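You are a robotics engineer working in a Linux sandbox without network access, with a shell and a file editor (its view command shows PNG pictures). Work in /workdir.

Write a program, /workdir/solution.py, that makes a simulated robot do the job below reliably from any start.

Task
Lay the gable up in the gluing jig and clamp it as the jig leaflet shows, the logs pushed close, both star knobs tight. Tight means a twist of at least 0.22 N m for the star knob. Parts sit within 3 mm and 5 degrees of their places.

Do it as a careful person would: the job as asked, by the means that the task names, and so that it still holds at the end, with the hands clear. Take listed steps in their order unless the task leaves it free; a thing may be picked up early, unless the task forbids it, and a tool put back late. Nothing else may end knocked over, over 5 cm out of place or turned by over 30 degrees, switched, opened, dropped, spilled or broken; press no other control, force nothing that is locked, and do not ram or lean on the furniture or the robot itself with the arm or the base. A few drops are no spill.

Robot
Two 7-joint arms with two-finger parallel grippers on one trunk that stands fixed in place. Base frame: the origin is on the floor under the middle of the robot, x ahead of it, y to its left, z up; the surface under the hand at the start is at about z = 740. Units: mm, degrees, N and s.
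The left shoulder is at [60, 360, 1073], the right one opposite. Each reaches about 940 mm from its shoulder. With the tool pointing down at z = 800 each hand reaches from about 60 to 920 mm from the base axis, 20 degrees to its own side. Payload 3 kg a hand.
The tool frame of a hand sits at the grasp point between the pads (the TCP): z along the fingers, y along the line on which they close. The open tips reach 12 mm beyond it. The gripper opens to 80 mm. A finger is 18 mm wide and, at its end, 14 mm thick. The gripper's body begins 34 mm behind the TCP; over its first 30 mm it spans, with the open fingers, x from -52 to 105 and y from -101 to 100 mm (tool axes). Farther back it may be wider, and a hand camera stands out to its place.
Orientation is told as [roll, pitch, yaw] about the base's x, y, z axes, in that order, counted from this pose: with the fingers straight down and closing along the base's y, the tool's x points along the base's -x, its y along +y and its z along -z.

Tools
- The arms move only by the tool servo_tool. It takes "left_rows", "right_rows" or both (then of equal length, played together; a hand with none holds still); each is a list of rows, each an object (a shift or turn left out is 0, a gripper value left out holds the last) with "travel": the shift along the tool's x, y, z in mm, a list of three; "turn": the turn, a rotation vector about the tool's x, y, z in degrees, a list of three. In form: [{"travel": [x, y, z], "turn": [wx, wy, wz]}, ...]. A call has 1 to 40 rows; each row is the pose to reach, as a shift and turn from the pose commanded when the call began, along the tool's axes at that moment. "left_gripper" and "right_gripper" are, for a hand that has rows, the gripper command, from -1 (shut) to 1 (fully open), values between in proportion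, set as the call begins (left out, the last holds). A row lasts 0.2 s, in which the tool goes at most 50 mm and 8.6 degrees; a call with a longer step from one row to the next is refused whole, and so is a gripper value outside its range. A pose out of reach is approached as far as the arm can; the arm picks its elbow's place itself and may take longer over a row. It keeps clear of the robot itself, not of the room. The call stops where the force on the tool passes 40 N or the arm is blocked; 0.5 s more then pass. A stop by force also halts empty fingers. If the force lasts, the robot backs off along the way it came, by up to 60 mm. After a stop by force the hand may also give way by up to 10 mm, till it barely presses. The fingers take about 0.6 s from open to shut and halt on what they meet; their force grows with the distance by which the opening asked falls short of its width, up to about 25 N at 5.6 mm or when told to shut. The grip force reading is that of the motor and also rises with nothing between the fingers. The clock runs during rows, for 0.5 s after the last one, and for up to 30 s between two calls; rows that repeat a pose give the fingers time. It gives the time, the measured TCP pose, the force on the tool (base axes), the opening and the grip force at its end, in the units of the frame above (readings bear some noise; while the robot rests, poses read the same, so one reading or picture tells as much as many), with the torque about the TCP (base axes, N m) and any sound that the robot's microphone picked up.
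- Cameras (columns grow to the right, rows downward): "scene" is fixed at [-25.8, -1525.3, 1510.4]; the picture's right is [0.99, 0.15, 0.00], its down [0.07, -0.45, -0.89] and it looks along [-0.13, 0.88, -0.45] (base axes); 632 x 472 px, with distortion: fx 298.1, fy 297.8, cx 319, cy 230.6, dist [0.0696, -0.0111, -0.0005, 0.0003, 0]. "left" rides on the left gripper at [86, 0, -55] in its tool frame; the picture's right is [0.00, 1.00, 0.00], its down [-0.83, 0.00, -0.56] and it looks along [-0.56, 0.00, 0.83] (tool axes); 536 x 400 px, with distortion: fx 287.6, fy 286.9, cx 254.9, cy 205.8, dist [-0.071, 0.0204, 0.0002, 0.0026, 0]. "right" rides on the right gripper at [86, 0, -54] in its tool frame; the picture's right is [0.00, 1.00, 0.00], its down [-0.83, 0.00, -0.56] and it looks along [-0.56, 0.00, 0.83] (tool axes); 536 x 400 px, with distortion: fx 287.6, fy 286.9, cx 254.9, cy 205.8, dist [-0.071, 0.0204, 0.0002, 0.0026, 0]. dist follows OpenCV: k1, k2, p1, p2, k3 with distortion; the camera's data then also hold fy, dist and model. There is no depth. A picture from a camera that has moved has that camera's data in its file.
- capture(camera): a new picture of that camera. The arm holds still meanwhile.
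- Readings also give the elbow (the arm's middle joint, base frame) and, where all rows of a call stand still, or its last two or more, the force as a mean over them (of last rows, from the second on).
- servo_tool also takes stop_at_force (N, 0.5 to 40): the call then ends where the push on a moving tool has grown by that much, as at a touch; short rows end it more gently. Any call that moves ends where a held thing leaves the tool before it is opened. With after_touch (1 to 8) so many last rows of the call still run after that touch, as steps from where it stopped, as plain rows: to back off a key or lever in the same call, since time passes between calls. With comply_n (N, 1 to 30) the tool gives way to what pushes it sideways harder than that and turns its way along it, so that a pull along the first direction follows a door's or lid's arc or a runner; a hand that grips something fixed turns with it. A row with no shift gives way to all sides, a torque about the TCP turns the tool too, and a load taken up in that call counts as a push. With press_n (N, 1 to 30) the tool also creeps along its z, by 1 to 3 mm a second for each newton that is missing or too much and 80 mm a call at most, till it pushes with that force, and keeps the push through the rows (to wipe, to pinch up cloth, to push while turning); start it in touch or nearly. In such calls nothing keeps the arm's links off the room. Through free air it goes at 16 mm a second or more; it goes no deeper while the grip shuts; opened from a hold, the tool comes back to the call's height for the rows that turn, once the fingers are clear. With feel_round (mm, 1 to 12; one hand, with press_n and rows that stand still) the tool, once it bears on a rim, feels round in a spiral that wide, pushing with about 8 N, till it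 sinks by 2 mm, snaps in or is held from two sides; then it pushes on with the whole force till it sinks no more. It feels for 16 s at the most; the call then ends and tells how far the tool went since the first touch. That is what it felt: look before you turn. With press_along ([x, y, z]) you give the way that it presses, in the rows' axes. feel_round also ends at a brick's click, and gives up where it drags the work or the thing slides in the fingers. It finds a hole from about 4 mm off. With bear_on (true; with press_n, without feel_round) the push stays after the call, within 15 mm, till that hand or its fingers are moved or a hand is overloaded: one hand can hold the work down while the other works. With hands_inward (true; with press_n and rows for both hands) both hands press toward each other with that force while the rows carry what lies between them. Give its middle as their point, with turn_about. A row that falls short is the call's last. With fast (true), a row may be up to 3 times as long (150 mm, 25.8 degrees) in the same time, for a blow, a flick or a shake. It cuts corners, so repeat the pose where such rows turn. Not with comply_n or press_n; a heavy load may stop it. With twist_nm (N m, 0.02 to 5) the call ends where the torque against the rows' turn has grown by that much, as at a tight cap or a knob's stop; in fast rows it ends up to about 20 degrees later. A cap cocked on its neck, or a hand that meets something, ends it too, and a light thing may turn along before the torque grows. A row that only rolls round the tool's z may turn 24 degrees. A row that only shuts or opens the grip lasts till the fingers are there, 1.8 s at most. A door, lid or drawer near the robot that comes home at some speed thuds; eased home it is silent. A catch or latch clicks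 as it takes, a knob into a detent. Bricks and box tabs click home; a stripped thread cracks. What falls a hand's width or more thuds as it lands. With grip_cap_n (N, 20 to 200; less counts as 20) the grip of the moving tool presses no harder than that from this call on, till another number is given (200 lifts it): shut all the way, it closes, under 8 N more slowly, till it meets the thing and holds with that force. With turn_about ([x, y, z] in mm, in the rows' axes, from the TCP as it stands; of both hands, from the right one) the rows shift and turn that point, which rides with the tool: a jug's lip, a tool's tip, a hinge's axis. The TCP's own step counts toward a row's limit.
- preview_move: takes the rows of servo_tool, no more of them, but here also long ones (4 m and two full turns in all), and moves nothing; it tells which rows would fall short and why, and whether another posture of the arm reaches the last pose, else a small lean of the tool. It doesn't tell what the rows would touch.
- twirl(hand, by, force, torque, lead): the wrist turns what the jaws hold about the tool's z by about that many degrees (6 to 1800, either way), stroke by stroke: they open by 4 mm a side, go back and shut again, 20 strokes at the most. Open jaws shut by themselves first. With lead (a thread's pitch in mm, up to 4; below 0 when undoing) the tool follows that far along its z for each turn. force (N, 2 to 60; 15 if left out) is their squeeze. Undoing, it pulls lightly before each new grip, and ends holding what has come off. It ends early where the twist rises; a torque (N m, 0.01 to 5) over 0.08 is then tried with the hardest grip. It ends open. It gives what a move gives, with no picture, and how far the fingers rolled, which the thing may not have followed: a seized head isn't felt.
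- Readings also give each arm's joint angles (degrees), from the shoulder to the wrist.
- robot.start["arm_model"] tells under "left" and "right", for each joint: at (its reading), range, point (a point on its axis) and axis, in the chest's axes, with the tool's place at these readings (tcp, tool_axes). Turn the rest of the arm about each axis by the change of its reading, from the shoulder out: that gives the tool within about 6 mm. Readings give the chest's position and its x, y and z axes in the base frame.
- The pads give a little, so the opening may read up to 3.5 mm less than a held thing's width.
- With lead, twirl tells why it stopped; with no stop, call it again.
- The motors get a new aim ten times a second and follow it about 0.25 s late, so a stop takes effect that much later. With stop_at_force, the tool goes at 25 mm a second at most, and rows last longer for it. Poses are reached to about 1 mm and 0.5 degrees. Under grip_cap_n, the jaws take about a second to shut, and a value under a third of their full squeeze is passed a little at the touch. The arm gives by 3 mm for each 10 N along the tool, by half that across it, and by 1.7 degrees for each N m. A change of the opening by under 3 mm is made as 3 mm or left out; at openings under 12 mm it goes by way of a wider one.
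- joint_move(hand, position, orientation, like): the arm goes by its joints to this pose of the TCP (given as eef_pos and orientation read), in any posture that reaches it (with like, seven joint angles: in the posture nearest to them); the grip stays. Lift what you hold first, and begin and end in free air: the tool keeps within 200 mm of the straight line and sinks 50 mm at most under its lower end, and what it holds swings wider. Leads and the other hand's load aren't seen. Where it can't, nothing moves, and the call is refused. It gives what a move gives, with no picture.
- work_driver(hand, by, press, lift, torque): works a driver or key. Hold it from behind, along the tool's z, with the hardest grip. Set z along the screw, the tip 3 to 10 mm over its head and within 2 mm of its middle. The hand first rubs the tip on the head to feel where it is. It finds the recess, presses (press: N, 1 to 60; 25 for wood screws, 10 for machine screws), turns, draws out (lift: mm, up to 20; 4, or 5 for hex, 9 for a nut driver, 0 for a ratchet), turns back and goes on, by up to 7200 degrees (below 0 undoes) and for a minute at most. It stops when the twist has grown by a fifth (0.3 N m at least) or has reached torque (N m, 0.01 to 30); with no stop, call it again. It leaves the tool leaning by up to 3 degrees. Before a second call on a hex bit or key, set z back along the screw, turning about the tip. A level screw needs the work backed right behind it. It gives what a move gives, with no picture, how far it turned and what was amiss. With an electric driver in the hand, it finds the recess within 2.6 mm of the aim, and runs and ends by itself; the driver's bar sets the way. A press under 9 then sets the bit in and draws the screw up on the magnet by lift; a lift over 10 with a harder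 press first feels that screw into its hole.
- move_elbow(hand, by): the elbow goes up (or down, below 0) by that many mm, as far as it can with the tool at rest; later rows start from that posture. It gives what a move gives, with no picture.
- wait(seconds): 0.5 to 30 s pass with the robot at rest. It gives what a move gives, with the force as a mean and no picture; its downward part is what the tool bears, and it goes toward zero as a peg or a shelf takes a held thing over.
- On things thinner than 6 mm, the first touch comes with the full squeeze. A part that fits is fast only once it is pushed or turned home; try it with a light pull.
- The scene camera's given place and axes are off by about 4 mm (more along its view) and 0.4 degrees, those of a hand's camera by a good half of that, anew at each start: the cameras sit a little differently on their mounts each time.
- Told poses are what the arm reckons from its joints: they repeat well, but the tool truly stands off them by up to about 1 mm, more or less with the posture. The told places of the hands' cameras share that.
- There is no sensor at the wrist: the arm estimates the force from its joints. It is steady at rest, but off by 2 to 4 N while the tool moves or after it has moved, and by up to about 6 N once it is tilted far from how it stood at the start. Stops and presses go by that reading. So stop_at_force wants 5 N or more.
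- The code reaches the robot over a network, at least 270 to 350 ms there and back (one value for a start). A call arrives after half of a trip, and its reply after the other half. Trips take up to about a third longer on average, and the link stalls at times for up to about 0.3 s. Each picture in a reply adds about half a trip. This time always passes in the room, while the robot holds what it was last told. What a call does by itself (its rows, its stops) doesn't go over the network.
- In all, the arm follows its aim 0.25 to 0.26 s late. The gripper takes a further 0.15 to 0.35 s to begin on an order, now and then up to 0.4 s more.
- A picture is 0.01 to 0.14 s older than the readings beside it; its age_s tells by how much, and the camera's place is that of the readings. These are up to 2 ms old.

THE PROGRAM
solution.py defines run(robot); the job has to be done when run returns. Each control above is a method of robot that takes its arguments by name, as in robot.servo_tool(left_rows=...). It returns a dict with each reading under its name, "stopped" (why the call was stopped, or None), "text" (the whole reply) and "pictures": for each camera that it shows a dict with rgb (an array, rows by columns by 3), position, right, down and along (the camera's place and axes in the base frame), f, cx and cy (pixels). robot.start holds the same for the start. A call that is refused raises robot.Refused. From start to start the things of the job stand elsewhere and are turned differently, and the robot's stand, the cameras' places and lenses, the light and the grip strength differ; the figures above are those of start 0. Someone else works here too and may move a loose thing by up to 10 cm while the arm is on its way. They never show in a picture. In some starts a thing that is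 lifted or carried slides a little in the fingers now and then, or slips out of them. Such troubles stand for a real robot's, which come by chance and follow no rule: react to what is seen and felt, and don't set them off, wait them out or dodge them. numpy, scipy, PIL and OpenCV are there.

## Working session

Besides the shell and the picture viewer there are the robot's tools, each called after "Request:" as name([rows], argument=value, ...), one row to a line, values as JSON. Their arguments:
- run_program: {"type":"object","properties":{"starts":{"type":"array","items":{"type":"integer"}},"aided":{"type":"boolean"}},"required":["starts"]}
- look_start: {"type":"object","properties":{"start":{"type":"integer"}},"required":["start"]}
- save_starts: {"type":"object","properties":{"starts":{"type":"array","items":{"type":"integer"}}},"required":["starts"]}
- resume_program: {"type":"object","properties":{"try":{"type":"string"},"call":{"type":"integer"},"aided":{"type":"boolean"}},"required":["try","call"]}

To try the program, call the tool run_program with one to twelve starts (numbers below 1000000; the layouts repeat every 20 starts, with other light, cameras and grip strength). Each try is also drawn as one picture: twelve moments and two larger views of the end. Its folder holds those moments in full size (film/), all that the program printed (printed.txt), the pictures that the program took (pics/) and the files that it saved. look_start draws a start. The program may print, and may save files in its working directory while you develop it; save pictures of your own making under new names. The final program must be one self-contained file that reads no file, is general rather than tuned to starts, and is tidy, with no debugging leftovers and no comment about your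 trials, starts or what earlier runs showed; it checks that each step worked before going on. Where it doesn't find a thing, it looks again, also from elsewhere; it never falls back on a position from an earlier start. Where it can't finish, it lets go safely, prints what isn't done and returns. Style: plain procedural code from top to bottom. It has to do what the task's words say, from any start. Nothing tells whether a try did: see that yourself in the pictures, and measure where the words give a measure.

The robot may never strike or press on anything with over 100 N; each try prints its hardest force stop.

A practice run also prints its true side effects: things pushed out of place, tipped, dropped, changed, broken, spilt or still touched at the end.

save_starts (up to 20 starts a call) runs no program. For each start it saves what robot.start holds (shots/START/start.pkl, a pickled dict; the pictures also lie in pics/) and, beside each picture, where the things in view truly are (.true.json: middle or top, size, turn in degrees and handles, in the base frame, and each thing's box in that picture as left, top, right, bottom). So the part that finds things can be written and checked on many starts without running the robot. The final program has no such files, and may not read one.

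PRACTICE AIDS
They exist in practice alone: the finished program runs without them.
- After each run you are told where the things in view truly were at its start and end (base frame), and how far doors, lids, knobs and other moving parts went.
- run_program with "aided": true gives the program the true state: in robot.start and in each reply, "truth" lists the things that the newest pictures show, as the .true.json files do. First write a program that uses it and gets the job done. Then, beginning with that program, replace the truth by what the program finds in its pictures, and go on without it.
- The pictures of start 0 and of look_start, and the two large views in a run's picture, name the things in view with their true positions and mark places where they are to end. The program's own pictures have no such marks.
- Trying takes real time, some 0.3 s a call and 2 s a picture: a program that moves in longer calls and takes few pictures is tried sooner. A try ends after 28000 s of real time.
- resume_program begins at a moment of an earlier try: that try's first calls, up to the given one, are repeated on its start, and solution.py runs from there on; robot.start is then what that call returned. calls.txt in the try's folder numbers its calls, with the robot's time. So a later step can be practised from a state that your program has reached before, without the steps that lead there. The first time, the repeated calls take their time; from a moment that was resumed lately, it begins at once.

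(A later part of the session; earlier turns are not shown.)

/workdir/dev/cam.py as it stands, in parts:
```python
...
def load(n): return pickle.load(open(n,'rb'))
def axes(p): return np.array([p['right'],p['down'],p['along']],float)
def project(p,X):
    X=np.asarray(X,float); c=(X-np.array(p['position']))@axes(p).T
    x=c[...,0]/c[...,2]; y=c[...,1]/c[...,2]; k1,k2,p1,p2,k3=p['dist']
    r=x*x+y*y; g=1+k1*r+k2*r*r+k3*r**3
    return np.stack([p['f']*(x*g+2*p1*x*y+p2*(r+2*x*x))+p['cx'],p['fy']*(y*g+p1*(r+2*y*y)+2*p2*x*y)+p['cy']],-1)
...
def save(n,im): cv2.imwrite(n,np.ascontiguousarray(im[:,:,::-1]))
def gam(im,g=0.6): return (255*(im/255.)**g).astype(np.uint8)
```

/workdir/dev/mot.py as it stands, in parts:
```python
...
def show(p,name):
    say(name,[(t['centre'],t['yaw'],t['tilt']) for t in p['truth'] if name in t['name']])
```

Request:
run_program(starts=[0,23,24,32,33,34,36,18], aided=true)

```text
start 0: the program ran to its end; ended at 138 s after 91 calls; force stops 0; side effects: none; picture: runs/008_start0/film.png
truly, at the start (base frame, mm): eaves mitered log middle [625.0, 321.0, 756.0], turned -90.0 degrees; lower mitered log middle [462.0, 302.0, 756.0], turned -70.0 degrees; upper mitered log middle [690.0, 313.0, 756.0], turned -90.0 degrees; peak mitered log middle [560.0, 403.0, 756.0], turned -118.0 degrees; heel spacer middle [523.0, -412.0, 756.0], turned -54.0 degrees; clamping bar middle [439.0, -377.0, 751.0], turned 92.0 degrees; thick washer middle [610.0, -201.0, 758.0], turned -88.0 degrees; heel spacer middle [437.0, -265.0, 753.0], turned 2.0 degrees; clamping bar middle [530.0, -264.0, 755.0], turned 91.0 degrees; thick washer middle [613.0, -271.0, 758.0], turned -88.0 degrees; star knob middle [758.0, -267.0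, 753.0], turned 166.0 degrees; star knob middle [673.0, -414.0, 759.0], turned 39.0 degrees; gable stock board middle [600.0, 325.0, 744.0], turned -90.0 degrees; clamp board middle [594.0, -292.0, 751.0], turned -88.0 degrees; gluing jig middle [620.0, 20.0, 771.0], turned -90.0 degrees; jig leaflet middle [872.0, 54.0, 873.0], turned -89.0 degrees
truly, at the end (base frame, mm): eaves mitered log middle [625.0, 321.0, 756.0], turned -90.0 degrees; lower mitered log middle [462.0, 302.0, 756.0], turned -70.0 degrees; upper mitered log middle [690.0, 313.0, 756.0], turned -90.0 degrees; peak mitered log middle [560.0, 403.0, 756.0], turned -118.0 degrees; heel spacer middle [523.0, -412.0, 756.0], turned -54.0 degrees; clamping bar middle [439.0, -377.0, 751.0], turned 92.0 degrees; thick washer middle [610.0, -201.0, 758.0], turned -88.0 degrees; heel spacer middle [437.0, -265.0, 753.0], turned 2.0 degrees; clamping bar middle [530.0, -264.0, 755.0], turned 91.0 degrees; thick washer middle [613.0, -271.0, 758.0], turned -88.0 degrees; star knob middle [758.0, -267.0, 753.0], turned 166.0 degrees; star knob middle [673.0, -414.0, 759.0], turned 39.0 degrees; gable stock board middle [600.0, 325.0, 744.0], turned -90.0 degrees; clamp board middle [594.0, -292.0, 751.0], turned -88.0 degrees

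start 23: the program ran to its end; ended at 143 s after 91 calls; force stops 0; side effects: none; picture: runs/008_start23/film.png
truly, at the start (base frame, mm): eaves mitered log middle [649.0, 256.0, 756.0], turned -90.0 degrees; lower mitered log middle [510.0, 228.0, 756.0], turned 106.0 degrees; upper mitered log middle [713.0, 272.0, 756.0], turned -89.0 degrees; peak mitered log middle [582.0, 285.0, 756.0], turned -89.0 degrees; heel spacer middle [541.0, -447.0, 756.0], turned 147.0 degrees; clamping bar middle [540.0, -315.0, 755.0], turned -90.0 degrees; thick washer middle [670.0, -245.0, 758.0], turned -90.0 degrees; heel spacer middle [652.0, -493.0, 747.0], turned -110.0 degrees; clamping bar middle [600.0, -315.0, 755.0], turned -90.0 degrees; thick washer middle [670.0, -315.0, 758.0], turned -90.0 degrees; star knob middle [763.0, -309.0, 759.0], turned 72.0 degrees; star knob middle [816.0, -426.0, 753.0], turned 115.0 degrees; gable stock board middle [622.0, 282.0, 744.0], turned -89.0 degrees; gluing jig middle [670.0, -30.0, 771.0], turned -90.0 degrees; clamp board middle [650.0, -335.0, 751.0], turned -90.0 degrees; jig leaflet middle [919.0, 10.0, 873.0], turned -92.0 degrees
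truly, at the end (base frame, mm): eaves mitered log middle [649.0, 256.0, 756.0], turned -90.0 degrees; lower mitered log middle [510.0, 228.0, 756.0], turned 106.0 degrees; upper mitered log middle [713.0, 272.0, 756.0], turned -89.0 degrees; peak mitered log middle [582.0, 285.0, 756.0], turned -89.0 degrees; heel spacer middle [541.0, -447.0, 756.0], turned 147.0 degrees; clamping bar middle [540.0, -315.0, 755.0], turned -90.0 degrees; thick washer middle [670.0, -245.0, 758.0], turned -90.0 degrees; heel spacer middle [652.0, -493.0, 747.0], turned -110.0 degrees; clamping bar middle [600.0, -315.0, 755.0], turned -90.0 degrees; thick washer middle [670.0, -315.0, 758.0], turned -90.0 degrees; star knob middle [763.0, -309.0, 759.0], turned 72.0 degrees; star knob middle [816.0, -426.0, 753.0], turned 115.0 degrees; clamp board middle [650.0, -335.0, 751.0], turned -90.0 degrees; gable stock board middle [622.0, 282.0, 744.0], turned -89.0 degrees

start 24: the program ran to its end; ended at 146 s after 91 calls; force stops 0; side effects: none; picture: runs/008_start24/film.png
truly, at the start (base frame, mm): eaves mitered log middle [625.0, 421.0, 756.0], turned -90.0 degrees; lower mitered log middle [433.0, 364.0, 752.0], turned 100.0 degrees; upper mitered log middle [690.0, 413.0, 756.0], turned -90.0 degrees; peak mitered log middle [531.0, 474.0, 756.0], turned 86.0 degrees; heel spacer middle [641.0, -260.0, 756.0], turned 81.0 degrees; clamping bar middle [454.0, -238.0, 753.0], turned -71.0 degrees; thick washer middle [634.0, -96.0, 758.0], turned -90.0 degrees; heel spacer middle [702.0, -313.0, 756.0], turned -154.0 degrees; clamping bar middle [571.0, -247.0, 755.0], turned -96.0 degrees; thick washer middle [634.0, -166.0, 758.0], turned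 -90.0 degrees; star knob middle [754.0, -179.0, 759.0], turned -97.0 degrees; star knob middle [712.0, -112.0, 759.0], turned 144.0 degrees; gluing jig middle [620.0, 120.0, 771.0], turned -90.0 degrees; clamp board middle [614.0, -187.0, 751.0], turned -90.0 degrees; gable stock board middle [600.0, 425.0, 744.0], turned -90.0 degrees; jig leaflet middle [885.0, 170.0, 873.0], turned -90.0 degrees
truly, at the end (base frame, mm): eaves mitered log middle [625.0, 421.0, 756.0], turned -90.0 degrees; lower mitered log middle [433.0, 364.0, 752.0], turned 100.0 degrees; upper mitered log middle [690.0, 413.0, 756.0], turned -90.0 degrees; peak mitered log middle [531.0, 474.0, 756.0], turned 86.0 degrees; heel spacer middle [641.0, -260.0, 756.0], turned 81.0 degrees; clamping bar middle [454.0, -238.0, 753.0], turned -71.0 degrees; thick washer middle [634.0, -96.0, 758.0], turned -90.0 degrees; heel spacer middle [702.0, -313.0, 756.0], turned -154.0 degrees; clamping bar middle [571.0, -247.0, 755.0], turned -96.0 degrees; thick washer middle [634.0, -166.0, 758.0], turned -90.0 degrees; star knob middle [754.0, -179.0, 759.0], turned -97.0 degrees; star knob middle [712.0, -112.0, 759.0], turned 144.0 degrees; gable stock board middle [600.0, 425.0, 744.0], turned -90.0 degrees

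start 32: the program ran to its end; ended at 144 s after 91 calls; force stops 0; side effects: none; picture: runs/008_start32/film.png
truly, at the start (base frame, mm): eaves mitered log middle [631.0, 354.0, 756.0], turned -98.0 degrees; lower mitered log middle [490.0, 398.0, 756.0], turned -92.0 degrees; upper mitered log middle [684.0, 366.0, 756.0], turned -92.0 degrees; peak mitered log middle [726.0, 285.0, 756.0], turned 89.0 degrees; heel spacer middle [494.0, -302.0, 756.0], turned -166.0 degrees; clamping bar middle [492.0, -172.0, 755.0], turned -86.0 degrees; thick washer middle [620.0, -145.0, 758.0], turned -90.0 degrees; heel spacer middle [719.0, -185.0, 756.0], turned -106.0 degrees; clamping bar middle [435.0, -294.0, 746.0], turned -88.0 degrees; thick washer middle [620.0, -215.0, 758.0], turned -90.0 degrees; star knob middle [745.0, -344.0, 759.0], turned 33.0 degrees; star knob middle [632.0, -392.0, 751.0], turned -90.0 degrees; clamp board middle [600.0, -235.0, 751.0], turned -90.0 degrees; gable stock board middle [595.0, 382.0, 744.0], turned -92.0 degrees; gluing jig middle [620.0, 70.0, 771.0], turned -90.0 degrees; bed leaflet middle [889.0, -350.0, 873.0], turned -90.0 degrees
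truly, at the end (base frame, mm): eaves mitered log middle [631.0, 354.0, 756.0], turned -98.0 degrees; lower mitered log middle [490.0, 398.0, 756.0], turned -92.0 degrees; upper mitered log middle [684.0, 366.0, 756.0], turned -92.0 degrees; peak mitered log middle [726.0, 285.0, 756.0], turned 89.0 degrees; heel spacer middle [494.0, -302.0, 756.0], turned -166.0 degrees; clamping bar middle [492.0, -172.0, 755.0], turned -86.0 degrees; thick washer middle [620.0, -145.0, 758.0], turned -90.0 degrees; heel spacer middle [719.0, -185.0, 756.0], turned -106.0 degrees; clamping bar middle [435.0, -294.0, 746.0], turned -88.0 degrees; thick washer middle [620.0, -215.0, 758.0], turned -90.0 degrees; star knob middle [745.0, -344.0, 759.0], turned 33.0 degrees; star knob middle [632.0, -392.0, 751.0], turned -90.0 degrees; gable stock board middle [595.0, 382.0, 744.0], turned -92.0 degrees; clamp board middle [600.0, -235.0, 751.0], turned -90.0 degrees

start 33: the program ran to its end; ended at 142 s after 91 calls; force stops 0; side effects: none; picture: runs/008_start33/film.png
truly, at the start (base frame, mm): eaves mitered log middle [525.0, 271.0, 756.0], turned -90.0 degrees; lower mitered log middle [420.0, 358.0, 756.0], turned -91.0 degrees; upper mitered log middle [590.0, 263.0, 756.0], turned -90.0 degrees; peak mitered log middle [342.0, 232.0, 755.0], turned -114.0 degrees; heel spacer middle [567.0, -304.0, 756.0], turned -168.0 degrees; clamping bar middle [351.0, -265.0, 755.0], turned 60.0 degrees; thick washer middle [521.0, -247.0, 758.0], turned -90.0 degrees; heel spacer middle [624.0, -314.0, 756.0], turned 175.0 degrees; clamping bar middle [441.0, -287.0, 755.0], turned 83.0 degrees; thick washer middle [521.0, -317.0, 758.0], turned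 -90.0 degrees; star knob middle [648.0, -447.0, 759.0], turned -63.0 degrees; star knob middle [573.0, -415.0, 759.0], turned 38.0 degrees; clamp board middle [501.0, -337.0, 751.0], turned -90.0 degrees; gable stock board middle [500.0, 275.0, 744.0], turned -90.0 degrees; gluing jig middle [520.0, -30.0, 771.0], turned -90.0 degrees; jig leaflet middle [785.0, 20.0, 873.0], turned -90.0 degrees
truly, at the end (base frame, mm): eaves mitered log middle [525.0, 271.0, 756.0], turned -90.0 degrees; lower mitered log middle [420.0, 358.0, 756.0], turned -91.0 degrees; upper mitered log middle [590.0, 263.0, 756.0], turned -90.0 degrees; peak mitered log middle [342.0, 232.0, 755.0], turned -114.0 degrees; heel spacer middle [567.0, -304.0, 756.0], turned -168.0 degrees; clamping bar middle [351.0, -265.0, 755.0], turned 60.0 degrees; thick washer middle [521.0, -247.0, 758.0], turned -90.0 degrees; heel spacer middle [624.0, -314.0, 756.0], turned 175.0 degrees; clamping bar middle [441.0, -287.0, 755.0], turned 83.0 degrees; thick washer middle [521.0, -317.0, 758.0], turned -90.0 degrees; star knob middle [648.0, -447.0, 759.0], turned -63.0 degrees; star knob middle [573.0, -415.0, 759.0], turned 38.0 degrees; clamp board middle [501.0, -337.0, 751.0], turned -90.0 degrees; gable stock board middle [500.0, 275.0, 744.0], turned -90.0 degrees; bed leaflet middle [789.0, -450.0, 873.0], turned -90.0 degrees

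start 34: the program ran to its end; ended at 136 s after 91 calls; force stops 0; side effects: none; picture: runs/008_start34/film.png
truly, at the start (base frame, mm): eaves mitered log middle [500.0, 418.0, 756.0], turned 93.0 degrees; lower mitered log middle [377.0, 393.0, 756.0], turned -76.0 degrees; upper mitered log middle [451.0, 352.0, 756.0], turned -97.0 degrees; peak mitered log middle [673.0, 448.0, 751.0], turned 70.0 degrees; heel spacer middle [358.0, -124.0, 753.0], turned -30.0 degrees; clamping bar middle [406.0, -170.0, 755.0], turned -90.0 degrees; thick washer middle [536.0, -100.0, 758.0], turned -90.0 degrees; heel spacer middle [602.0, -298.0, 756.0], turned -142.0 degrees; clamping bar middle [490.0, -255.0, 755.0], turned 86.0 degrees; thick washer middle [536.0, -170.0, 758.0], turned -90.0 degrees; star knob middle [587.0, -152.0, 759.0], turned -126.0 degrees; star knob middle [472.0, -125.0, 759.0], turned -23.0 degrees; gable stock board middle [500.0, 425.0, 744.0], turned -90.0 degrees; gluing jig middle [520.0, 120.0, 771.0], turned -90.0 degrees; clamp board middle [516.0, -190.0, 751.0], turned -90.0 degrees; jig leaflet middle [785.0, 170.0, 873.0], turned -90.0 degrees
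truly, at the end (base frame, mm): eaves mitered log middle [500.0, 418.0, 756.0], turned 93.0 degrees; lower mitered log middle [377.0, 393.0, 756.0], turned -76.0 degrees; upper mitered log middle [451.0, 352.0, 756.0], turned -97.0 degrees; peak mitered log middle [673.0, 448.0, 751.0], turned 70.0 degrees; heel spacer middle [358.0, -124.0, 753.0], turned -30.0 degrees; clamping bar middle [406.0, -170.0, 755.0], turned -90.0 degrees; thick washer middle [536.0, -100.0, 758.0], turned -90.0 degrees; heel spacer middle [590.0, -227.0, 756.0], turned -157.0 degrees; clamping bar middle [490.0, -255.0, 755.0], turned 86.0 degrees; thick washer middle [536.0, -170.0, 758.0], turned -90.0 degrees; star knob middle [587.0, -152.0, 759.0], turned -126.0 degrees; star knob middle [472.0, -125.0, 759.0], turned -23.0 degrees; gable stock board middle [500.0, 425.0, 744.0], turned -90.0 degrees; clamp board middle [516.0, -190.0, 751.0], turned -90.0 degrees

start 36: the program ran to its end; ended at 143 s after 91 calls; force stops 0; side effects: none; picture: runs/008_start36/film.png
truly, at the start (base frame, mm): eaves mitered log middle [625.0, 271.0, 756.0], turned -90.0 degrees; lower mitered log middle [495.0, 287.0, 756.0], turned -90.0 degrees; upper mitered log middle [690.0, 263.0, 756.0], turned -90.0 degrees; peak mitered log middle [417.0, 277.0, 750.0], turned -108.0 degrees; heel spacer middle [640.0, -401.0, 756.0], turned 98.0 degrees; clamping bar middle [486.0, -281.0, 755.0], turned 92.0 degrees; thick washer middle [626.0, -253.0, 758.0], turned -92.0 degrees; heel spacer middle [689.0, -473.0, 756.0], turned -118.0 degrees; clamping bar middle [552.0, -439.0, 755.0], turned 107.0 degrees; thick washer middle [624.0, -323.0, 758.0], turned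 -92.0 degrees; star knob middle [691.0, -269.0, 759.0], turned -116.0 degrees; star knob middle [742.0, -413.0, 759.0], turned 40.0 degrees; gable stock board middle [600.0, 275.0, 744.0], turned -90.0 degrees; clamp board middle [603.0, -342.0, 751.0], turned -92.0 degrees; gluing jig middle [620.0, -30.0, 771.0], turned -90.0 degrees; doll blanket middle [894.0, 425.0, 761.0], its own corners [[863.0, 425.0, 741.0], [871.0, 327.0, 742.0], [909.0, 358.0, 753.0], [998.0, 543.0, 750.0]], 29% lying open
truly, at the end (base frame, mm): eaves mitered log middle [625.0, 271.0, 756.0], turned -90.0 degrees; lower mitered log middle [495.0, 287.0, 756.0], turned -90.0 degrees; upper mitered log middle [690.0, 263.0, 756.0], turned -90.0 degrees; peak mitered log middle [417.0, 277.0, 750.0], turned -108.0 degrees; heel spacer middle [640.0, -401.0, 756.0], turned 98.0 degrees; clamping bar middle [486.0, -281.0, 755.0], turned 92.0 degrees; thick washer middle [626.0, -253.0, 758.0], turned -92.0 degrees; heel spacer middle [689.0, -473.0, 756.0], turned -118.0 degrees; clamping bar middle [552.0, -439.0, 755.0], turned 107.0 degrees; thick washer middle [624.0, -323.0, 758.0], turned -92.0 degrees; star knob middle [691.0, -269.0, 759.0], turned -116.0 degrees; star knob middle [742.0, -413.0, 759.0], turned 40.0 degrees; clamp board middle [603.0, -342.0, 751.0], turned -92.0 degrees; gable stock board middle [600.0, 275.0, 744.0], turned -90.0 degrees

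start 18: the program ran to its end; ended at 144 s after 91 calls; force stops 0; side effects: none; picture: runs/008_start18/film.png
truly, at the start (base frame, mm): eaves mitered log middle [617.0, 323.0, 756.0], turned -91.0 degrees; lower mitered log middle [481.0, 381.0, 756.0], turned 83.0 degrees; upper mitered log middle [670.0, 278.0, 756.0], turned 95.0 degrees; peak mitered log middle [532.0, 372.0, 756.0], turned 92.0 degrees; heel spacer middle [521.0, -377.0, 756.0], turned 129.0 degrees; clamping bar middle [490.0, -265.0, 755.0], turned -90.0 degrees; thick washer middle [620.0, -195.0, 758.0], turned -90.0 degrees; heel spacer middle [626.0, -439.0, 752.0], turned 84.0 degrees; clamping bar middle [550.0, -265.0, 755.0], turned -90.0 degrees; thick washer middle [620.0, -265.0, 758.0], turned -90.0 degrees; star knob middle [671.0, -380.0, 759.0], turned -76.0 degrees; star knob middle [668.0, -270.0, 759.0], turned 4.0 degrees; clamp board middle [600.0, -285.0, 751.0], turned -90.0 degrees; gluing jig middle [620.0, 20.0, 771.0], turned -90.0 degrees; gable stock board middle [592.0, 327.0, 744.0], turned -91.0 degrees; bed leaflet middle [889.0, -400.0, 873.0], turned -90.0 degrees
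truly, at the end (base frame, mm): eaves mitered log middle [617.0, 323.0, 756.0], turned -91.0 degrees; lower mitered log middle [481.0, 381.0, 756.0], turned 83.0 degrees; upper mitered log middle [670.0, 278.0, 756.0], turned 95.0 degrees; peak mitered log middle [532.0, 372.0, 756.0], turned 92.0 degrees; heel spacer middle [521.0, -377.0, 756.0], turned 129.0 degrees; clamping bar middle [490.0, -265.0, 755.0], turned -90.0 degrees; thick washer middle [620.0, -195.0, 758.0], turned -90.0 degrees; heel spacer middle [626.0, -439.0, 752.0], turned 84.0 degrees; clamping bar middle [550.0, -265.0, 755.0], turned -90.0 degrees; thick washer middle [620.0, -265.0, 758.0], turned -90.0 degrees; star knob middle [671.0, -380.0, 759.0], turned -76.0 degrees; star knob middle [668.0, -270.0, 759.0], turned 4.0 degrees; gable stock board middle [592.0, 327.0, 744.0], turned -91.0 degrees; clamp board middle [600.0, -285.0, 751.0], turned -90.0 degrees
```

```bash
cd /workdir; python3 -c "
import sys,glob; sys.path.insert(0,'dev')
from cam import *
L=lambda s,n: load(glob.glob(f'runs/008_start{s}/{n}.pkl')[0])
R=lambda s,n: L(s,n)['rgb'][::-1,::-1]
save('pics/a.png',gam(np.vstack([np.hstack([R(*n) for n in row]) for row in (((0,'right_sur0'),(0,'right_sur1'),(23,'right_sur2')),((18,'right_sur1'),(34,'left_sur2'),(36,'left_sur0')),((0,'right_cal1'),(0,'right_cal3'),(0,'over')))]),0.8))
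"
```

```text
(no output)
```

View /workdir/pics/a.png

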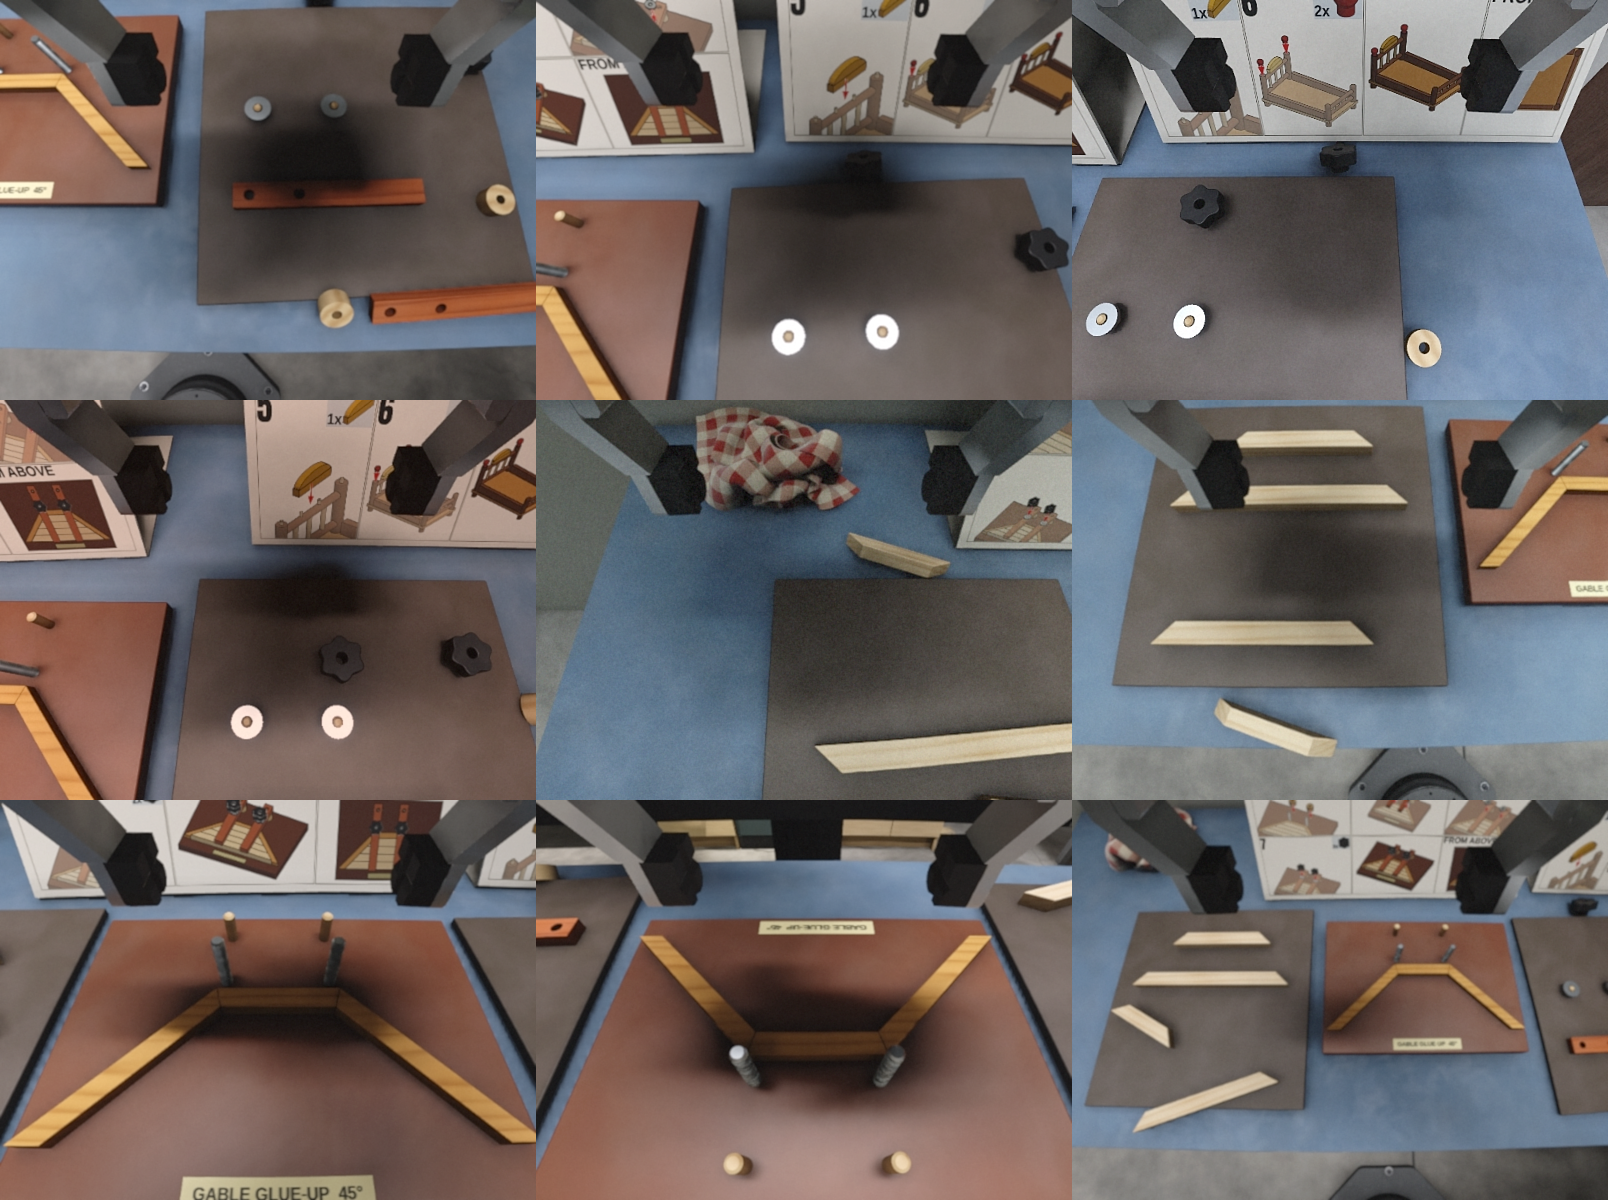

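```bash
cd /workdir; python3 -c "
import sys,glob; sys.path.insert(0,'dev')
from cam import *
rows=[]
for s in (0,23,24,32,33,34,36,18):
    T=load(f'runs/008_start{s}/truth.pkl'); parts=[t for t in T if t['name'].split()[-1] in ('spacer','bar','washer','knob')]
    row=[]
    for kind in ('knob','spacer','washer'):
      for k,t in list((k,t) for k,t in enumerate(parts) if kind in t['name'])[:2]:
        for v in 'AB':
            p=load(f'runs/008_start{s}/right_{k}_{kind}_{v}.pkl'); u,w=project(p,t['centre'])
            c=cv2.getRectSubPix(np.ascontiguousarray(p['rgb']),(110,110),(u,w))[::-1,::-1]
            row.append(cv2.resize(c,None,fx=1.2,fy=1.2))
    rows.append(np.hstack(row))
save('pics/b.png',gam(np.vstack(rows),0.6))
"
```

```text
(no output)
```

View /workdir/pics/b.png

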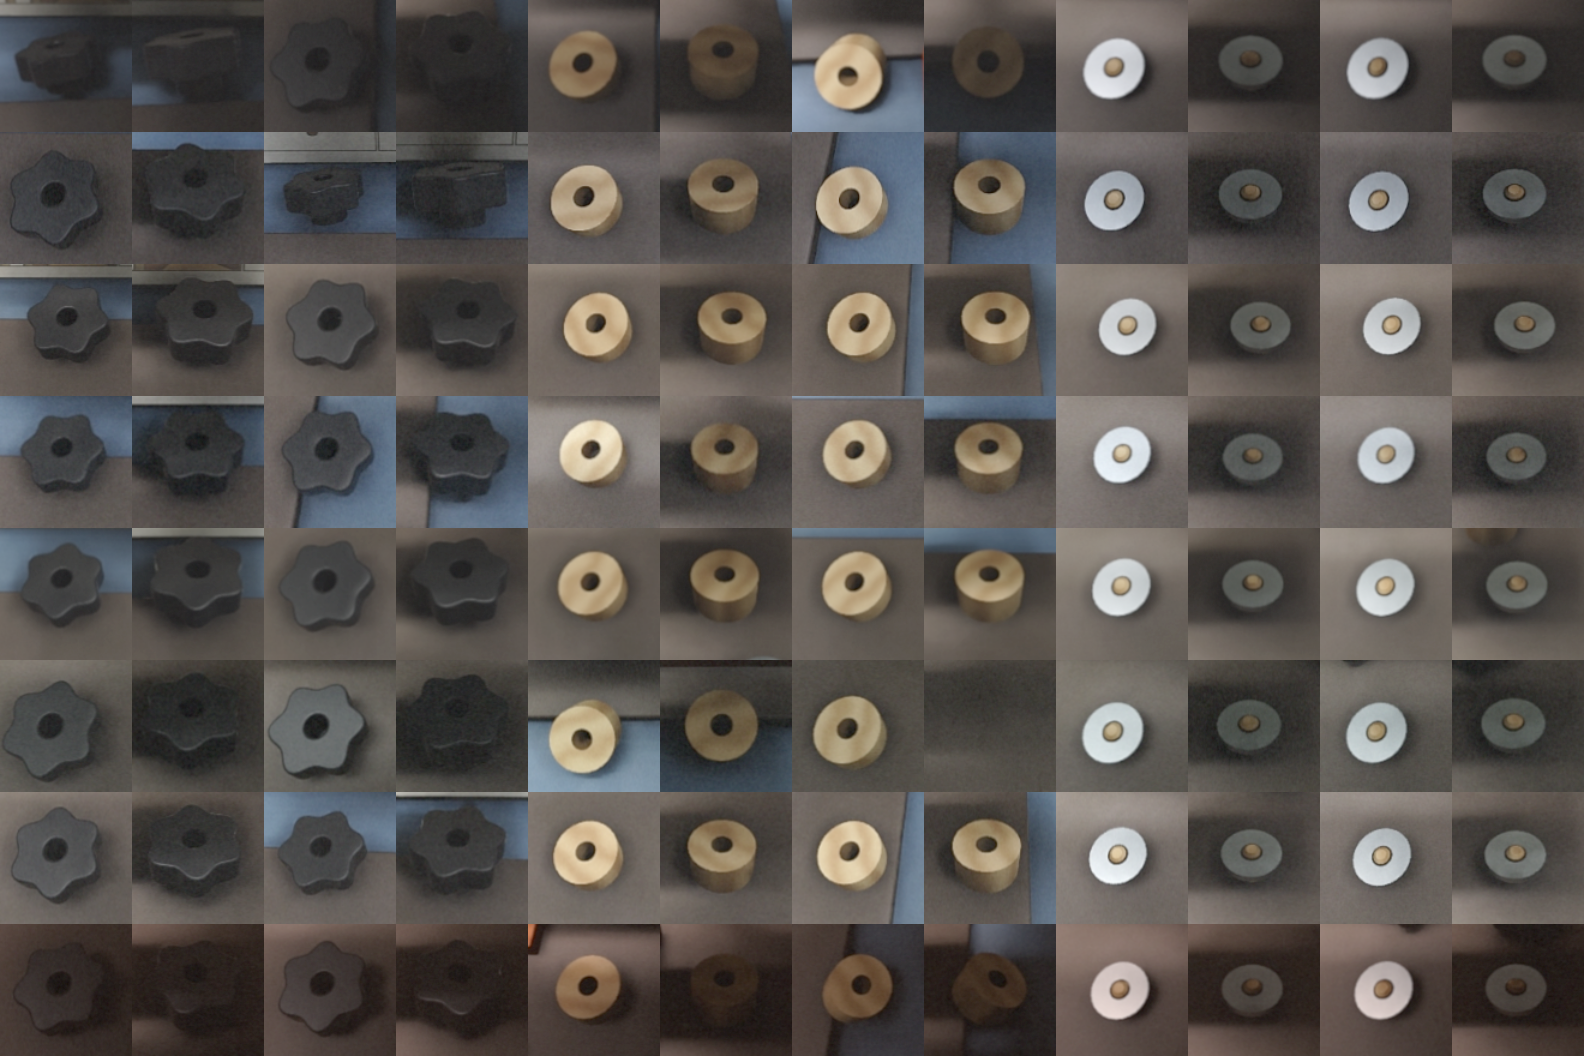

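```bash
cd /workdir; mkdir -p src; cat > src/10_geometry.py <<'EOF'
# ---------------------------------------------------------------- geometry

def wrap(angle):
    return (angle + 180.0) % 360.0 - 180.0


def frame(place=(0, 0, 0), angles=(0, 0, 0)):
    """4 x 4 pose from a place and roll, pitch, yaw."""
    pose = np.eye(4)
    pose[:3, :3] = Rotation.from_euler("xyz", angles, degrees=True).as_matrix()
    pose[:3, 3] = place
    return pose


def stepped(step):
    """4 x 4 pose from a shift and a rotation vector."""
    pose = np.eye(4)
    pose[:3, :3] = cv2.Rodrigues(np.radians(step[3:6]))[0]
    pose[:3, 3] = step[:3]
    return pose


def inverse(pose):
    return np.linalg.inv(pose)


def apply(pose, points):
    return np.asarray(points, float) @ pose[:3, :3].T + pose[:3, 3]


def yaw_of(pose):
    return np.degrees(np.arctan2(pose[1, 0], pose[0, 0]))


def tilt_of(pose):
    return np.degrees(np.arccos(np.clip(pose[2, 2], -1, 1)))


def tool_frame(aim):
    """Pose of the tool for an aim [x, y, z, roll, pitch, yaw]."""
    return frame(aim[:3], aim[3:]) @ FINGERS_DOWN


def aim_of(tool, near_yaw):
    """The aim for a tool pose, with the yaw counted on from near_yaw."""
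    angles = Rotation.from_matrix((tool @ FINGERS_DOWN)[:3, :3]).as_euler("xyz", degrees=True)
    angles[2] = near_yaw + wrap(angles[2] - near_yaw)
    return np.r_[tool[:3, 3], angles]


def circle(radius, x=0.0, y=0.0, lobes=0.0, count=24):
    angle = np.arange(count) * 2 * np.pi / count
    radii = radius + lobes * np.cos(6 * angle)
    return np.c_[x + radii * np.cos(angle), y + radii * np.sin(angle)]


def rectangle(x0, x1, y0, y1):
    return np.array([[x0, y0], [x1, y0], [x1, y1], [x0, y1]], float)


def extruded(outline, z0, z1):
    return np.array([[x, y, z] for x, y in outline for z in (z0, z1)])


def convex(corners):
    """The planes round some corners: inside, all of planes @ [x, y, z, 1] are negative."""
    return np.unique(np.round(ConvexHull(corners).equations, 5), axis=0)


def make_shape(prisms, holes=(), spacing=4.0):
    """A body of prisms (anticlockwise outline, foot, top) with holes through it.

    Its edges are sampled as rows of place, direction and the normals of the two faces
    that meet there."""
    rows = []
    for index, (outline, z0, z1) in enumerate(list(prisms) + [(o[::-1], a, b) for o, a, b in holes]):
        is_hole, is_round = index >= len(prisms), len(outline) > 8
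        sides = np.roll(outline, -1, axis=0) - outline
        lengths = np.linalg.norm(sides, axis=1)
        along = np.c_[sides / lengths[:, None], np.zeros(len(sides))]
        outward = np.cross(along, [0, 0, 1])
        owner = 0 if is_hole else index
        for k, corner in enumerate(outline):
            count = max(1, int(round(lengths[k] / spacing)))
            for share in (np.arange(count) + 0.5) / count:
                for z, up in ((z0, -1), (z1, 1)):
                    wall = [0, 0, up] if is_hole else outward[k]
                    rows.append(np.r_[corner + share * sides[k], z, along[k], wall, 0, 0, up, 0, owner])
            count = 0 if is_hole else int(round((z1 - z0) / spacing))
            for z in z0 + (np.arange(count) + 0.5) * (z1 - z0) / max(count, 1):
                rows.append(np.r_[corner, z, 0, 0, 1, outward[k], outward[k - 1], is_round, owner])
    rows = np.array(rows)
    corners = [extruded(*prism) for prism in prisms]
    return {"points": rows[:, 0:3], "tangents": rows[:, 3:6], "face_a": rows[:, 6:9],
            "face_b": rows[:, 9:12], "smooth": rows[:, 12] > 0, "owner": rows[:, 13],
            "solids": [convex(c) for c in corners], "corners": np.vstack(corners),
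            "outline": prisms[0][0], "holes": [hole[0] for hole in holes], "top": prisms[0][2]}


def log_shape(length):
    """A mitred log lies along x; its short side faces +y."""
    long, short, half = length / 2, length / 2 - LOG_WIDTH, LOG_WIDTH / 2
    outline = np.array([[-long, -half], [long, -half], [short, half], [-short, half]])
    return make_shape([(outline, -7, 7)], spacing=5.0)


def jig_shape(f=FENCE):
    """The jig, from the middle of its base's top; the gable's peak points along x."""
    inner_x, inner_y, outer_x, outer_y, end_x, end_inner, end_outer, top, pin_r, pin_top, stud_r, stud_top, hx, hy = f
    wing = np.array([[inner_x, inner_y], [outer_x, outer_y], [end_x, end_outer], [end_x, end_inner]])
    head = np.array([[inner_x, -inner_y], [outer_x, -outer_y], [outer_x, outer_y], [inner_x, inner_y]])
    prisms = [(rectangle(-hx, hx, -hy, hy), -21, 0), (head, 0, top), (wing, 0, top),
              ((wing * [1, -1])[::-1], 0, top)]
    for y in (-POST_Y, POST_Y):
        prisms += [(circle(pin_r, PIN_X, y, count=12), 0, pin_top), (circle(stud_r, STUD_X, y, count=12), 0, stud_top)]
    return make_shape(prisms, spacing=5.0)


def solids_of(kind, pose):
    back = inverse(pose)
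    return [planes @ back for planes in SHAPES[kind]["solids"]]


def finger_corners(opening, margin=0.0):
    """Corners of the four convex pieces that make the two fingers, in the tool frame."""
    pieces = []
    for side in (-1, 1):
        for levels in (((12.0 + margin, 0, 14.5, 9), (-5.5 - margin, 0, 16, 9)),
                       ((-5.5, 7, 16, 9.5), (-22, 13, 27, 11), (-36, 13, 27, 11))):
            pieces.append(np.array([[x * (half + margin), side * (opening / 2 + y), z]
                                    for z, inner, outer, half in levels for x in (-1, 1)
                                    for y in (inner - margin, outer + margin)]))
    return pieces
EOF
cat > src/00_head.py <<'EOF'
"""Lay the gable up in the gluing jig and clamp it as the leaflet shows.

The left hand lays the four logs and pushes them home. The right hand puts on the heel
spacers, the clamping bars, the washers and the star knobs, and tightens the knobs.
Everything is located by fitting its known edges to the hand cameras' pictures.
Lengths are in mm, angles in degrees, forces in N.
"""
from types import SimpleNamespace

import cv2
import numpy as np
from scipy.spatial import ConvexHull
from scipy.spatial.transform import Rotation

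TABLE_Z = 740.0
BOARD_HEIGHT = 9.0
JIG_HEIGHT = 21.0
LOG_WIDTH = 19.5
STUD_X, PIN_X, POST_Y = 33.0, 75.0, 35.0
FENCE = (8.5, 35.3, 22.0, 38.5, -66.0, 110.0, 128.0, 10.0, 3.9, 23.0, 3.8, 41.0, 100.0, 138.0)
FINGERS_DOWN = np.diag([-1.0, 1.0, -1.0, 1.0])
EOF
cat > src/20_shapes.py <<'EOF'
SHAPES = {
    "jig": jig_shape(),
    "board": make_shape([(rectangle(-150, 150, -145, 145), -BOARD_HEIGHT, 0)], spacing=10.0),
    "peak log": log_shape(109), "upper log": log_shape(148),
    "lower log": log_shape(187), "eaves log": log_shape(226),
    "spacer": make_shape([(circle(13, count=32), -7, 7)], [(circle(4.2, count=16), -7, 7)], 3.0),
    "bar": make_shape([(rectangle(-82, 82, -11, 11), -6, 6)],
                      [(circle(4.6, x, count=16), -6, 6) for x in (26, 68)], 5.0),
    "washer": make_shape([(circle(12, count=32), -1.5, 1.5)], [(circle(4.2, count=16), -1.5, 1.5)], 3.0),
    "knob": make_shape([(circle(16.5, lobes=1.5, count=48), -1.5, 10.5), (circle(8), -10.5, -1.5)],
                       [(circle(5, count=20), -10.5, 10.5)], 3.0),
}
EOF
cat > src/30_fit.py <<'EOF'
# ---------------------------------------------------------------- fitting shapes to pictures

def make_view(picture, hand, tool, opening):
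    """A picture with all that is needed to compare shapes with it."""
    camera = np.eye(4)
    camera[:3, :3] = Rotation.from_matrix(np.array([picture[k] for k in ("right", "down", "along")]).T).as_matrix()
    camera[:3, 3] = picture["position"]
    raw = np.asarray(picture["rgb"], np.float32)
    image = cv2.GaussianBlur(raw, (0, 0), 0.8)
    slope = np.abs(cv2.Sobel(image, cv2.CV_32F, 1, 1, ksize=3)).mean(axis=2)
    back = inverse(tool)
    return {"hand": hand, "camera": camera, "tool": tool, "image": image,
            "noise": 0.15 + 0.25 * float(np.median(slope)),
            "lens": (picture["f"], picture.get("fy", picture["f"]), picture["cx"], picture["cy"],
                     *picture.get("dist", (0, 0, 0, 0, 0))),
            "fingers": [convex(piece) @ back for piece in finger_corners(opening, 1.0)]}


def camera_of(view):
    """The camera's true pose: the told one, corrected for how it sits on its mount."""
    return view["camera"] @ job.mount[view["hand"]]


def pixels(view, local):
    """Picture coordinates of points given in the camera's frame."""
    fx, fy, cx, cy, k1, k2, p1, p2, k3 = view["lens"]
    depth = np.maximum(local[..., 2], 1.0)
    x, y = np.clip(local[..., 0] / depth, -1.5, 1.5), np.clip(local[..., 1] / depth, -1.5, 1.5)
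    r = x * x + y * y
    gain = 1 + r * (k1 + r * (k2 + r * k3))
    return np.stack([fx * (x * gain + 2 * p1 * x * y + p2 * (r + 2 * x * x)) + cx,
                     fy * (y * gain + p1 * (r + 2 * y * y) + 2 * p2 * x * y) + cy], axis=-1)


def project(view, points):
    return pixels(view, apply(inverse(camera_of(view)), points))


def in_picture(view, at, margin=3):
    height, width = view["image"].shape[:2]
    return np.all((at > margin) & (at < [width - 1 - margin, height - 1 - margin]), axis=-1)


def sample(image, at):
    at = at.astype(np.float32)
    return cv2.remap(image, at[..., 0], at[..., 1], cv2.INTER_LINEAR, borderMode=cv2.BORDER_REPLICATE)


def hidden_by(planes, points, eye):
    """Which points have the convex solid between them and the eye."""
    near = points @ planes[:, :3].T + planes[:, 3]
    far = planes[:, :3] @ eye + planes[:, 3]
    crossing = near / np.where(np.abs(near - far) < 1e-9, 1e-9, near - far)
    enters = np.where(near > 0, np.where(far < near, crossing, 9.0), 0.0).max(axis=1)
    leaves = np.where((near <= 0) & (far > 0), crossing, 1.0).min(axis=1)
    return leaves - enters > 0.004


def visible_edges(view, kind, pose, others=()):
    """Indices of the shape's edge samples that this view can show."""
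    shape = SHAPES[kind]
    eye = camera_of(view)[:3, 3]
    local_eye = apply(inverse(pose), eye)
    sight = local_eye - shape["points"]
    sight /= np.linalg.norm(sight, axis=1)[:, None]
    a, b = (shape["face_a"] * sight).sum(axis=1), (shape["face_b"] * sight).sum(axis=1)
    shown = np.where(shape["smooth"], a * b < 0, (a > 0.1) | (b > 0.1))
    points = apply(pose, shape["points"])
    index = np.flatnonzero(shown & in_picture(view, project(view, points)))
    if len(shape["solids"]) > 1:
        for owner, planes in enumerate(shape["solids"]):
            index = index[(shape["owner"][index] == owner) | ~hidden_by(planes, shape["points"][index], local_eye)]
    for planes in list(others) + view["fingers"]:
        index = index[~hidden_by(planes, points[index], eye)]
    return index


def find_edges(view, at, normal, span):
    """How far along each normal the picture has its edge, and how sure that is (0 to 1)."""
    offsets = np.arange(-np.ceil(span) - 3, np.ceil(span) + 4)
    line = at[:, None] + offsets[None, :, None] * normal[:, None]
    tangent = (normal[:, ::-1] * [1, -1])[:, None]
    left, middle, right = (sample(view["image"], line + shift * tangent) for shift in (-1.3, 0, 1.3))
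    profile = (left + middle + right) / 3
    slope = np.linalg.norm(profile[:, 2:] - profile[:, :-2], axis=2) / 2
    askew = np.linalg.norm(right - left, axis=2)[:, 1:-1] / 2.6
    before, peak, after = slope[:, 1:-3], slope[:, 2:-2], slope[:, 3:-1]
    floor = np.minimum(slope[:, :-4], slope[:, 4:])
    clear = np.maximum(peak - floor, 0) / (view["noise"] + 0.01 * profile[:, 3:-3].mean(axis=2))
    sure = (peak >= before) * (peak > after) * clear ** 2 / (clear ** 2 + 4) * np.exp(-4 * (askew[:, 2:-2] / (peak + 1e-6)) ** 2)
    where = offsets[3:-3] + 0.5 * (before - after) / np.minimum(before - 2 * peak + after, -1e-6)
    best = np.argmax(sure * np.log(2 + clear) * np.exp(-np.minimum((where / span) ** 2, 50)), axis=1)
    rows = np.arange(len(at))
    return np.clip(where[rows, best], -span - 1, span + 1), sure[rows, best]


def edge_terms(view, kind, pose, index, span):
    """Misses of the edge samples, their sureness, and their change with a step of the camera."""
    shape = SHAPES[kind]
    to_camera = inverse(camera_of(view)) @ pose
    local = apply(to_camera, shape["points"][index])
    moved = pixels(view, local + 0.1 * np.r_[np.zeros((1, 3)), np.eye(3)][:, None])
    change = np.moveaxis(moved[1:] - moved[0], 0, 2) * 10
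    tangent = np.einsum("nij,nj->ni", change, shape["tangents"][index] @ to_camera[:3, :3].T)
    normal = tangent[:, ::-1] * [1, -1] / (np.linalg.norm(tangent, axis=1)[:, None] + 1e-9)
    miss, sure = find_edges(view, moved[0], normal, span)
    pull = np.einsum("ni,nij->nj", normal, change)
    return miss, sure, local, pull, to_camera


def fit(views, kind, start, slack, others=(), spans=(6, 6, 4, 4, 2.5, 2.5, 1.5), axes=None, mount_slack=None):
    """Fit a shape's pose to the views, and return it with the share of its edges that are seen.

    slack is how far the pose may plausibly be from start, along and about the given axes
    (the base's if none). With mount_slack the camera's seat on its mount is fitted as well."""
    hand = views[0]["hand"]
    pivot = np.eye(4) if axes is None else axes.copy()
    pivot[:3, 3] = start[:3, 3]
    prior = 1 / np.r_[slack, np.full(6, 1e-6) if mount_slack is None else mount_slack] ** 2
    total, pose, mount = np.zeros(12), start, job.mount[hand]
    for count, span in enumerate(spans):
        if count % 2 == 0:
            shown = [visible_edges(view, kind, pose, others) for view in views]
        matrix, vector = np.diag(prior), -prior * total
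        support, samples = 0.0, 0
        for view, index in zip(views, shown):
            if len(index) < 8:
                continue
            miss, sure, local, pull, to_camera = edge_terms(view, kind, pose, index, span)
            turn = camera_of(view)[:3, :3].T @ pivot[:3, :3]
            lever = np.radians(np.cross(local - to_camera[:3, 3], pull))
            rows = np.c_[pull @ turn, lever @ turn, -pull, -np.radians(np.cross(local, pull))]
            weight = sure / (1 + (2.5 * miss / span) ** 2) ** 2
            matrix += rows.T @ (rows * weight[:, None])
            vector += rows.T @ (weight * miss)
            support += (sure * np.exp(-0.5 * (miss / 0.9) ** 2)).sum()
            samples += len(index)
        total += np.linalg.solve(matrix, vector)
        pose = pivot @ stepped(total[:6]) @ inverse(pivot) @ start
        if mount_slack is not None:
            job.mount[hand] = mount @ stepped(total[6:])
    return pose, support / max(samples, 40)
EOF
cat > dev/lib.py <<'EOF'
import glob,pickle,sys,os
import numpy as np, cv2
for _f in sorted(glob.glob('/workdir/src/[0-8]*.py')):
    exec(compile(open(_f).read(),_f,'exec'))
if 'job' not in globals(): job=SimpleNamespace()
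job.mount={'left':np.eye(4),'right':np.eye(4)}
def load(n): return pickle.load(open(n,'rb'))
def save(n,im): cv2.imwrite(n,np.ascontiguousarray(np.asarray(im)[:,:,::-1]))
def gam(im,g=0.6): return (255*(np.clip(im,0,255)/255.)**g).astype(np.uint8)
def V(path,hand=None):
    p=load(path); hand=hand or ('right' if 'right' in os.path.basename(path) else 'left')
    v=make_view(p,hand,tool_frame(p['tool']),p['width']); v['truth']=p.get('truth'); v['name']=path; return v
def draw(view,items,scale=2,crop=None,others=(),g=0.6):
    im=cv2.resize(gam(view['image'],g),None,fx=scale,fy=scale,interpolation=cv2.INTER_CUBIC)
    for kind,pose in items:
        idx=visible_edges(view,kind,pose,others)
        for u in project(view,apply(pose,SHAPES[kind]['points'][idx])):
            u=(u+.5)*scale-.5; cv2.circle(im,(int(round(u[0])),int(round(u[1]))),0 if scale<3 else 1,(0,255,0),-1)
    if crop:
        u=(project(view,items[0][1][:3,3])+.5)*scale-.5; im=cv2.getRectSubPix(im,crop,(float(round(u[0])),float(round(u[1]))))
    return im[::-1,::-1].copy()
def six(p): return np.round(np.r_[p[:3,3],Rotation.from_matrix(p[:3,:3]).as_euler('xyz',degrees=True)],2)
np.set_printoptions(suppress=True,linewidth=200)
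EOF
cat > dev/t_cal.py <<'EOF'
exec(open('/workdir/dev/lib.py').read())
import time
for s in (0,23,24,32,33,34,36,18):
    T=load(f'runs/008_start{s}/truth.pkl'); J=[t for t in T if 'gluing' in t['name']][0]['centre']
    for h in ('left','right'):
        job.mount[h]=np.eye(4); t=time.time()
        vs=[V(f'runs/008_start{s}/{h}_cal{k}.pkl') for k in range(4)]
        p,sc=fit(vs,'jig',frame([J[0],J[1],761]),[3,3,1,.1,.1,2],spans=(10,10,8,8,6,6,4,4,2.5,2.5,1.5,1.5),mount_slack=[3,3,3,.4,.4,.4])
        print(s,h,six(p)-[J[0],J[1],761,0,0,0],round(sc,2),six(job.mount[h]),round(vs[0]['noise'],2),round(time.time()-t,2))
    if s==23: save('pics/a.png',np.hstack([draw(vs[k],[('jig',p)],scale=2) for k in (0,3)])[100:])
EOF
python3 dev/t_cal.py
```

```text
0 left [-0.12  1.15  0.26  0.05  0.23  0.35] 0.6 [-1.3   0.15 -2.2  -0.18  0.07 -0.18] 0.32 0.34
0 right [ 0.03  0.84 -0.25  0.04  0.21  0.16] 0.65 [-0.29 -1.02  4.44 -0.09 -0.2  -0.13] 0.29 0.32
23 left [ 0.69  0.61  1.08 -0.02  0.1  -0.19] 0.63 [ 0.35  1.01 -6.33 -0.22 -0.22  0.28] 0.29 0.18
23 right [ 1.5   0.19  0.51  0.16  0.14 -0.13] 0.7 [-0.84  1.6   4.4   0.22 -0.22  0.08] 0.44 0.16
24 left [ 0.66  0.27  0.73 -0.04  0.17 -0.03] 0.67 [-0.66 -0.54 -3.68 -0.06 -0.1  -0.01] 0.45 0.16
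24 right [ 0.37 -0.11  0.11 -0.06  0.16 -0.3 ] 0.68 [ 2.2  -1.08 -1.97 -0.14 -0.16  0.2 ] 0.35 0.16
32 left [ 0.12 -0.43  0.33  0.    0.06 -0.17] 0.66 [ 1.73 -2.15 -0.25  0.04  0.06  0.33] 0.29 0.15
32 right [ 0.7   0.12 -0.11 -0.02  0.11  0.03] 0.64 [-1.13 -0.67 -4.66  0.17  0.25 -0.04] 0.44 0.15
33 left [ 0.65  0.43  0.38 -0.04  0.16  0.02] 0.68 [-2.14 -1.09  0.12  0.12 -0.02  0.03] 0.46 0.15
33 right [ 0.37  0.09  0.24 -0.05  0.13  0.42] 0.66 [-0.71 -2.41 -1.66 -0.    0.24 -0.05] 0.27 0.15
34 left [ 0.39 -0.39  0.98 -0.07  0.19 -0.08] 0.65 [-0.87  0.89 -0.38 -0.2   0.03  0.1 ] 0.52 0.15
34 right [0.76 0.72 0.72 0.05 0.12 0.12] 0.67 [-1.14  1.6   5.31 -0.15  0.15  0.11] 0.41 0.15
36 left [ 0.81  0.41  0.18 -0.03  0.16  0.24] 0.64 [ 1.15 -2.   -1.56 -0.16  0.07  0.  ] 0.4 0.16
36 right [ 0.71  0.31 -0.01 -0.03  0.14  0.17] 0.69 [-1.16 -0.77 -0.86 -0.14  0.01 -0.27] 0.42 0.15
18 left [ 0.28 -0.65  0.39 -0.06  0.16  0.04] 0.66 [-1.78  0.25 -4.15 -0.24  0.09  0.11] 0.3 0.15
18 right [ 0.64  0.08  0.01 -0.02  0.14  0.18] 0.66 [-0.63  0.72 -1.4   0.    0.01 -0.11] 0.33 0.15
```

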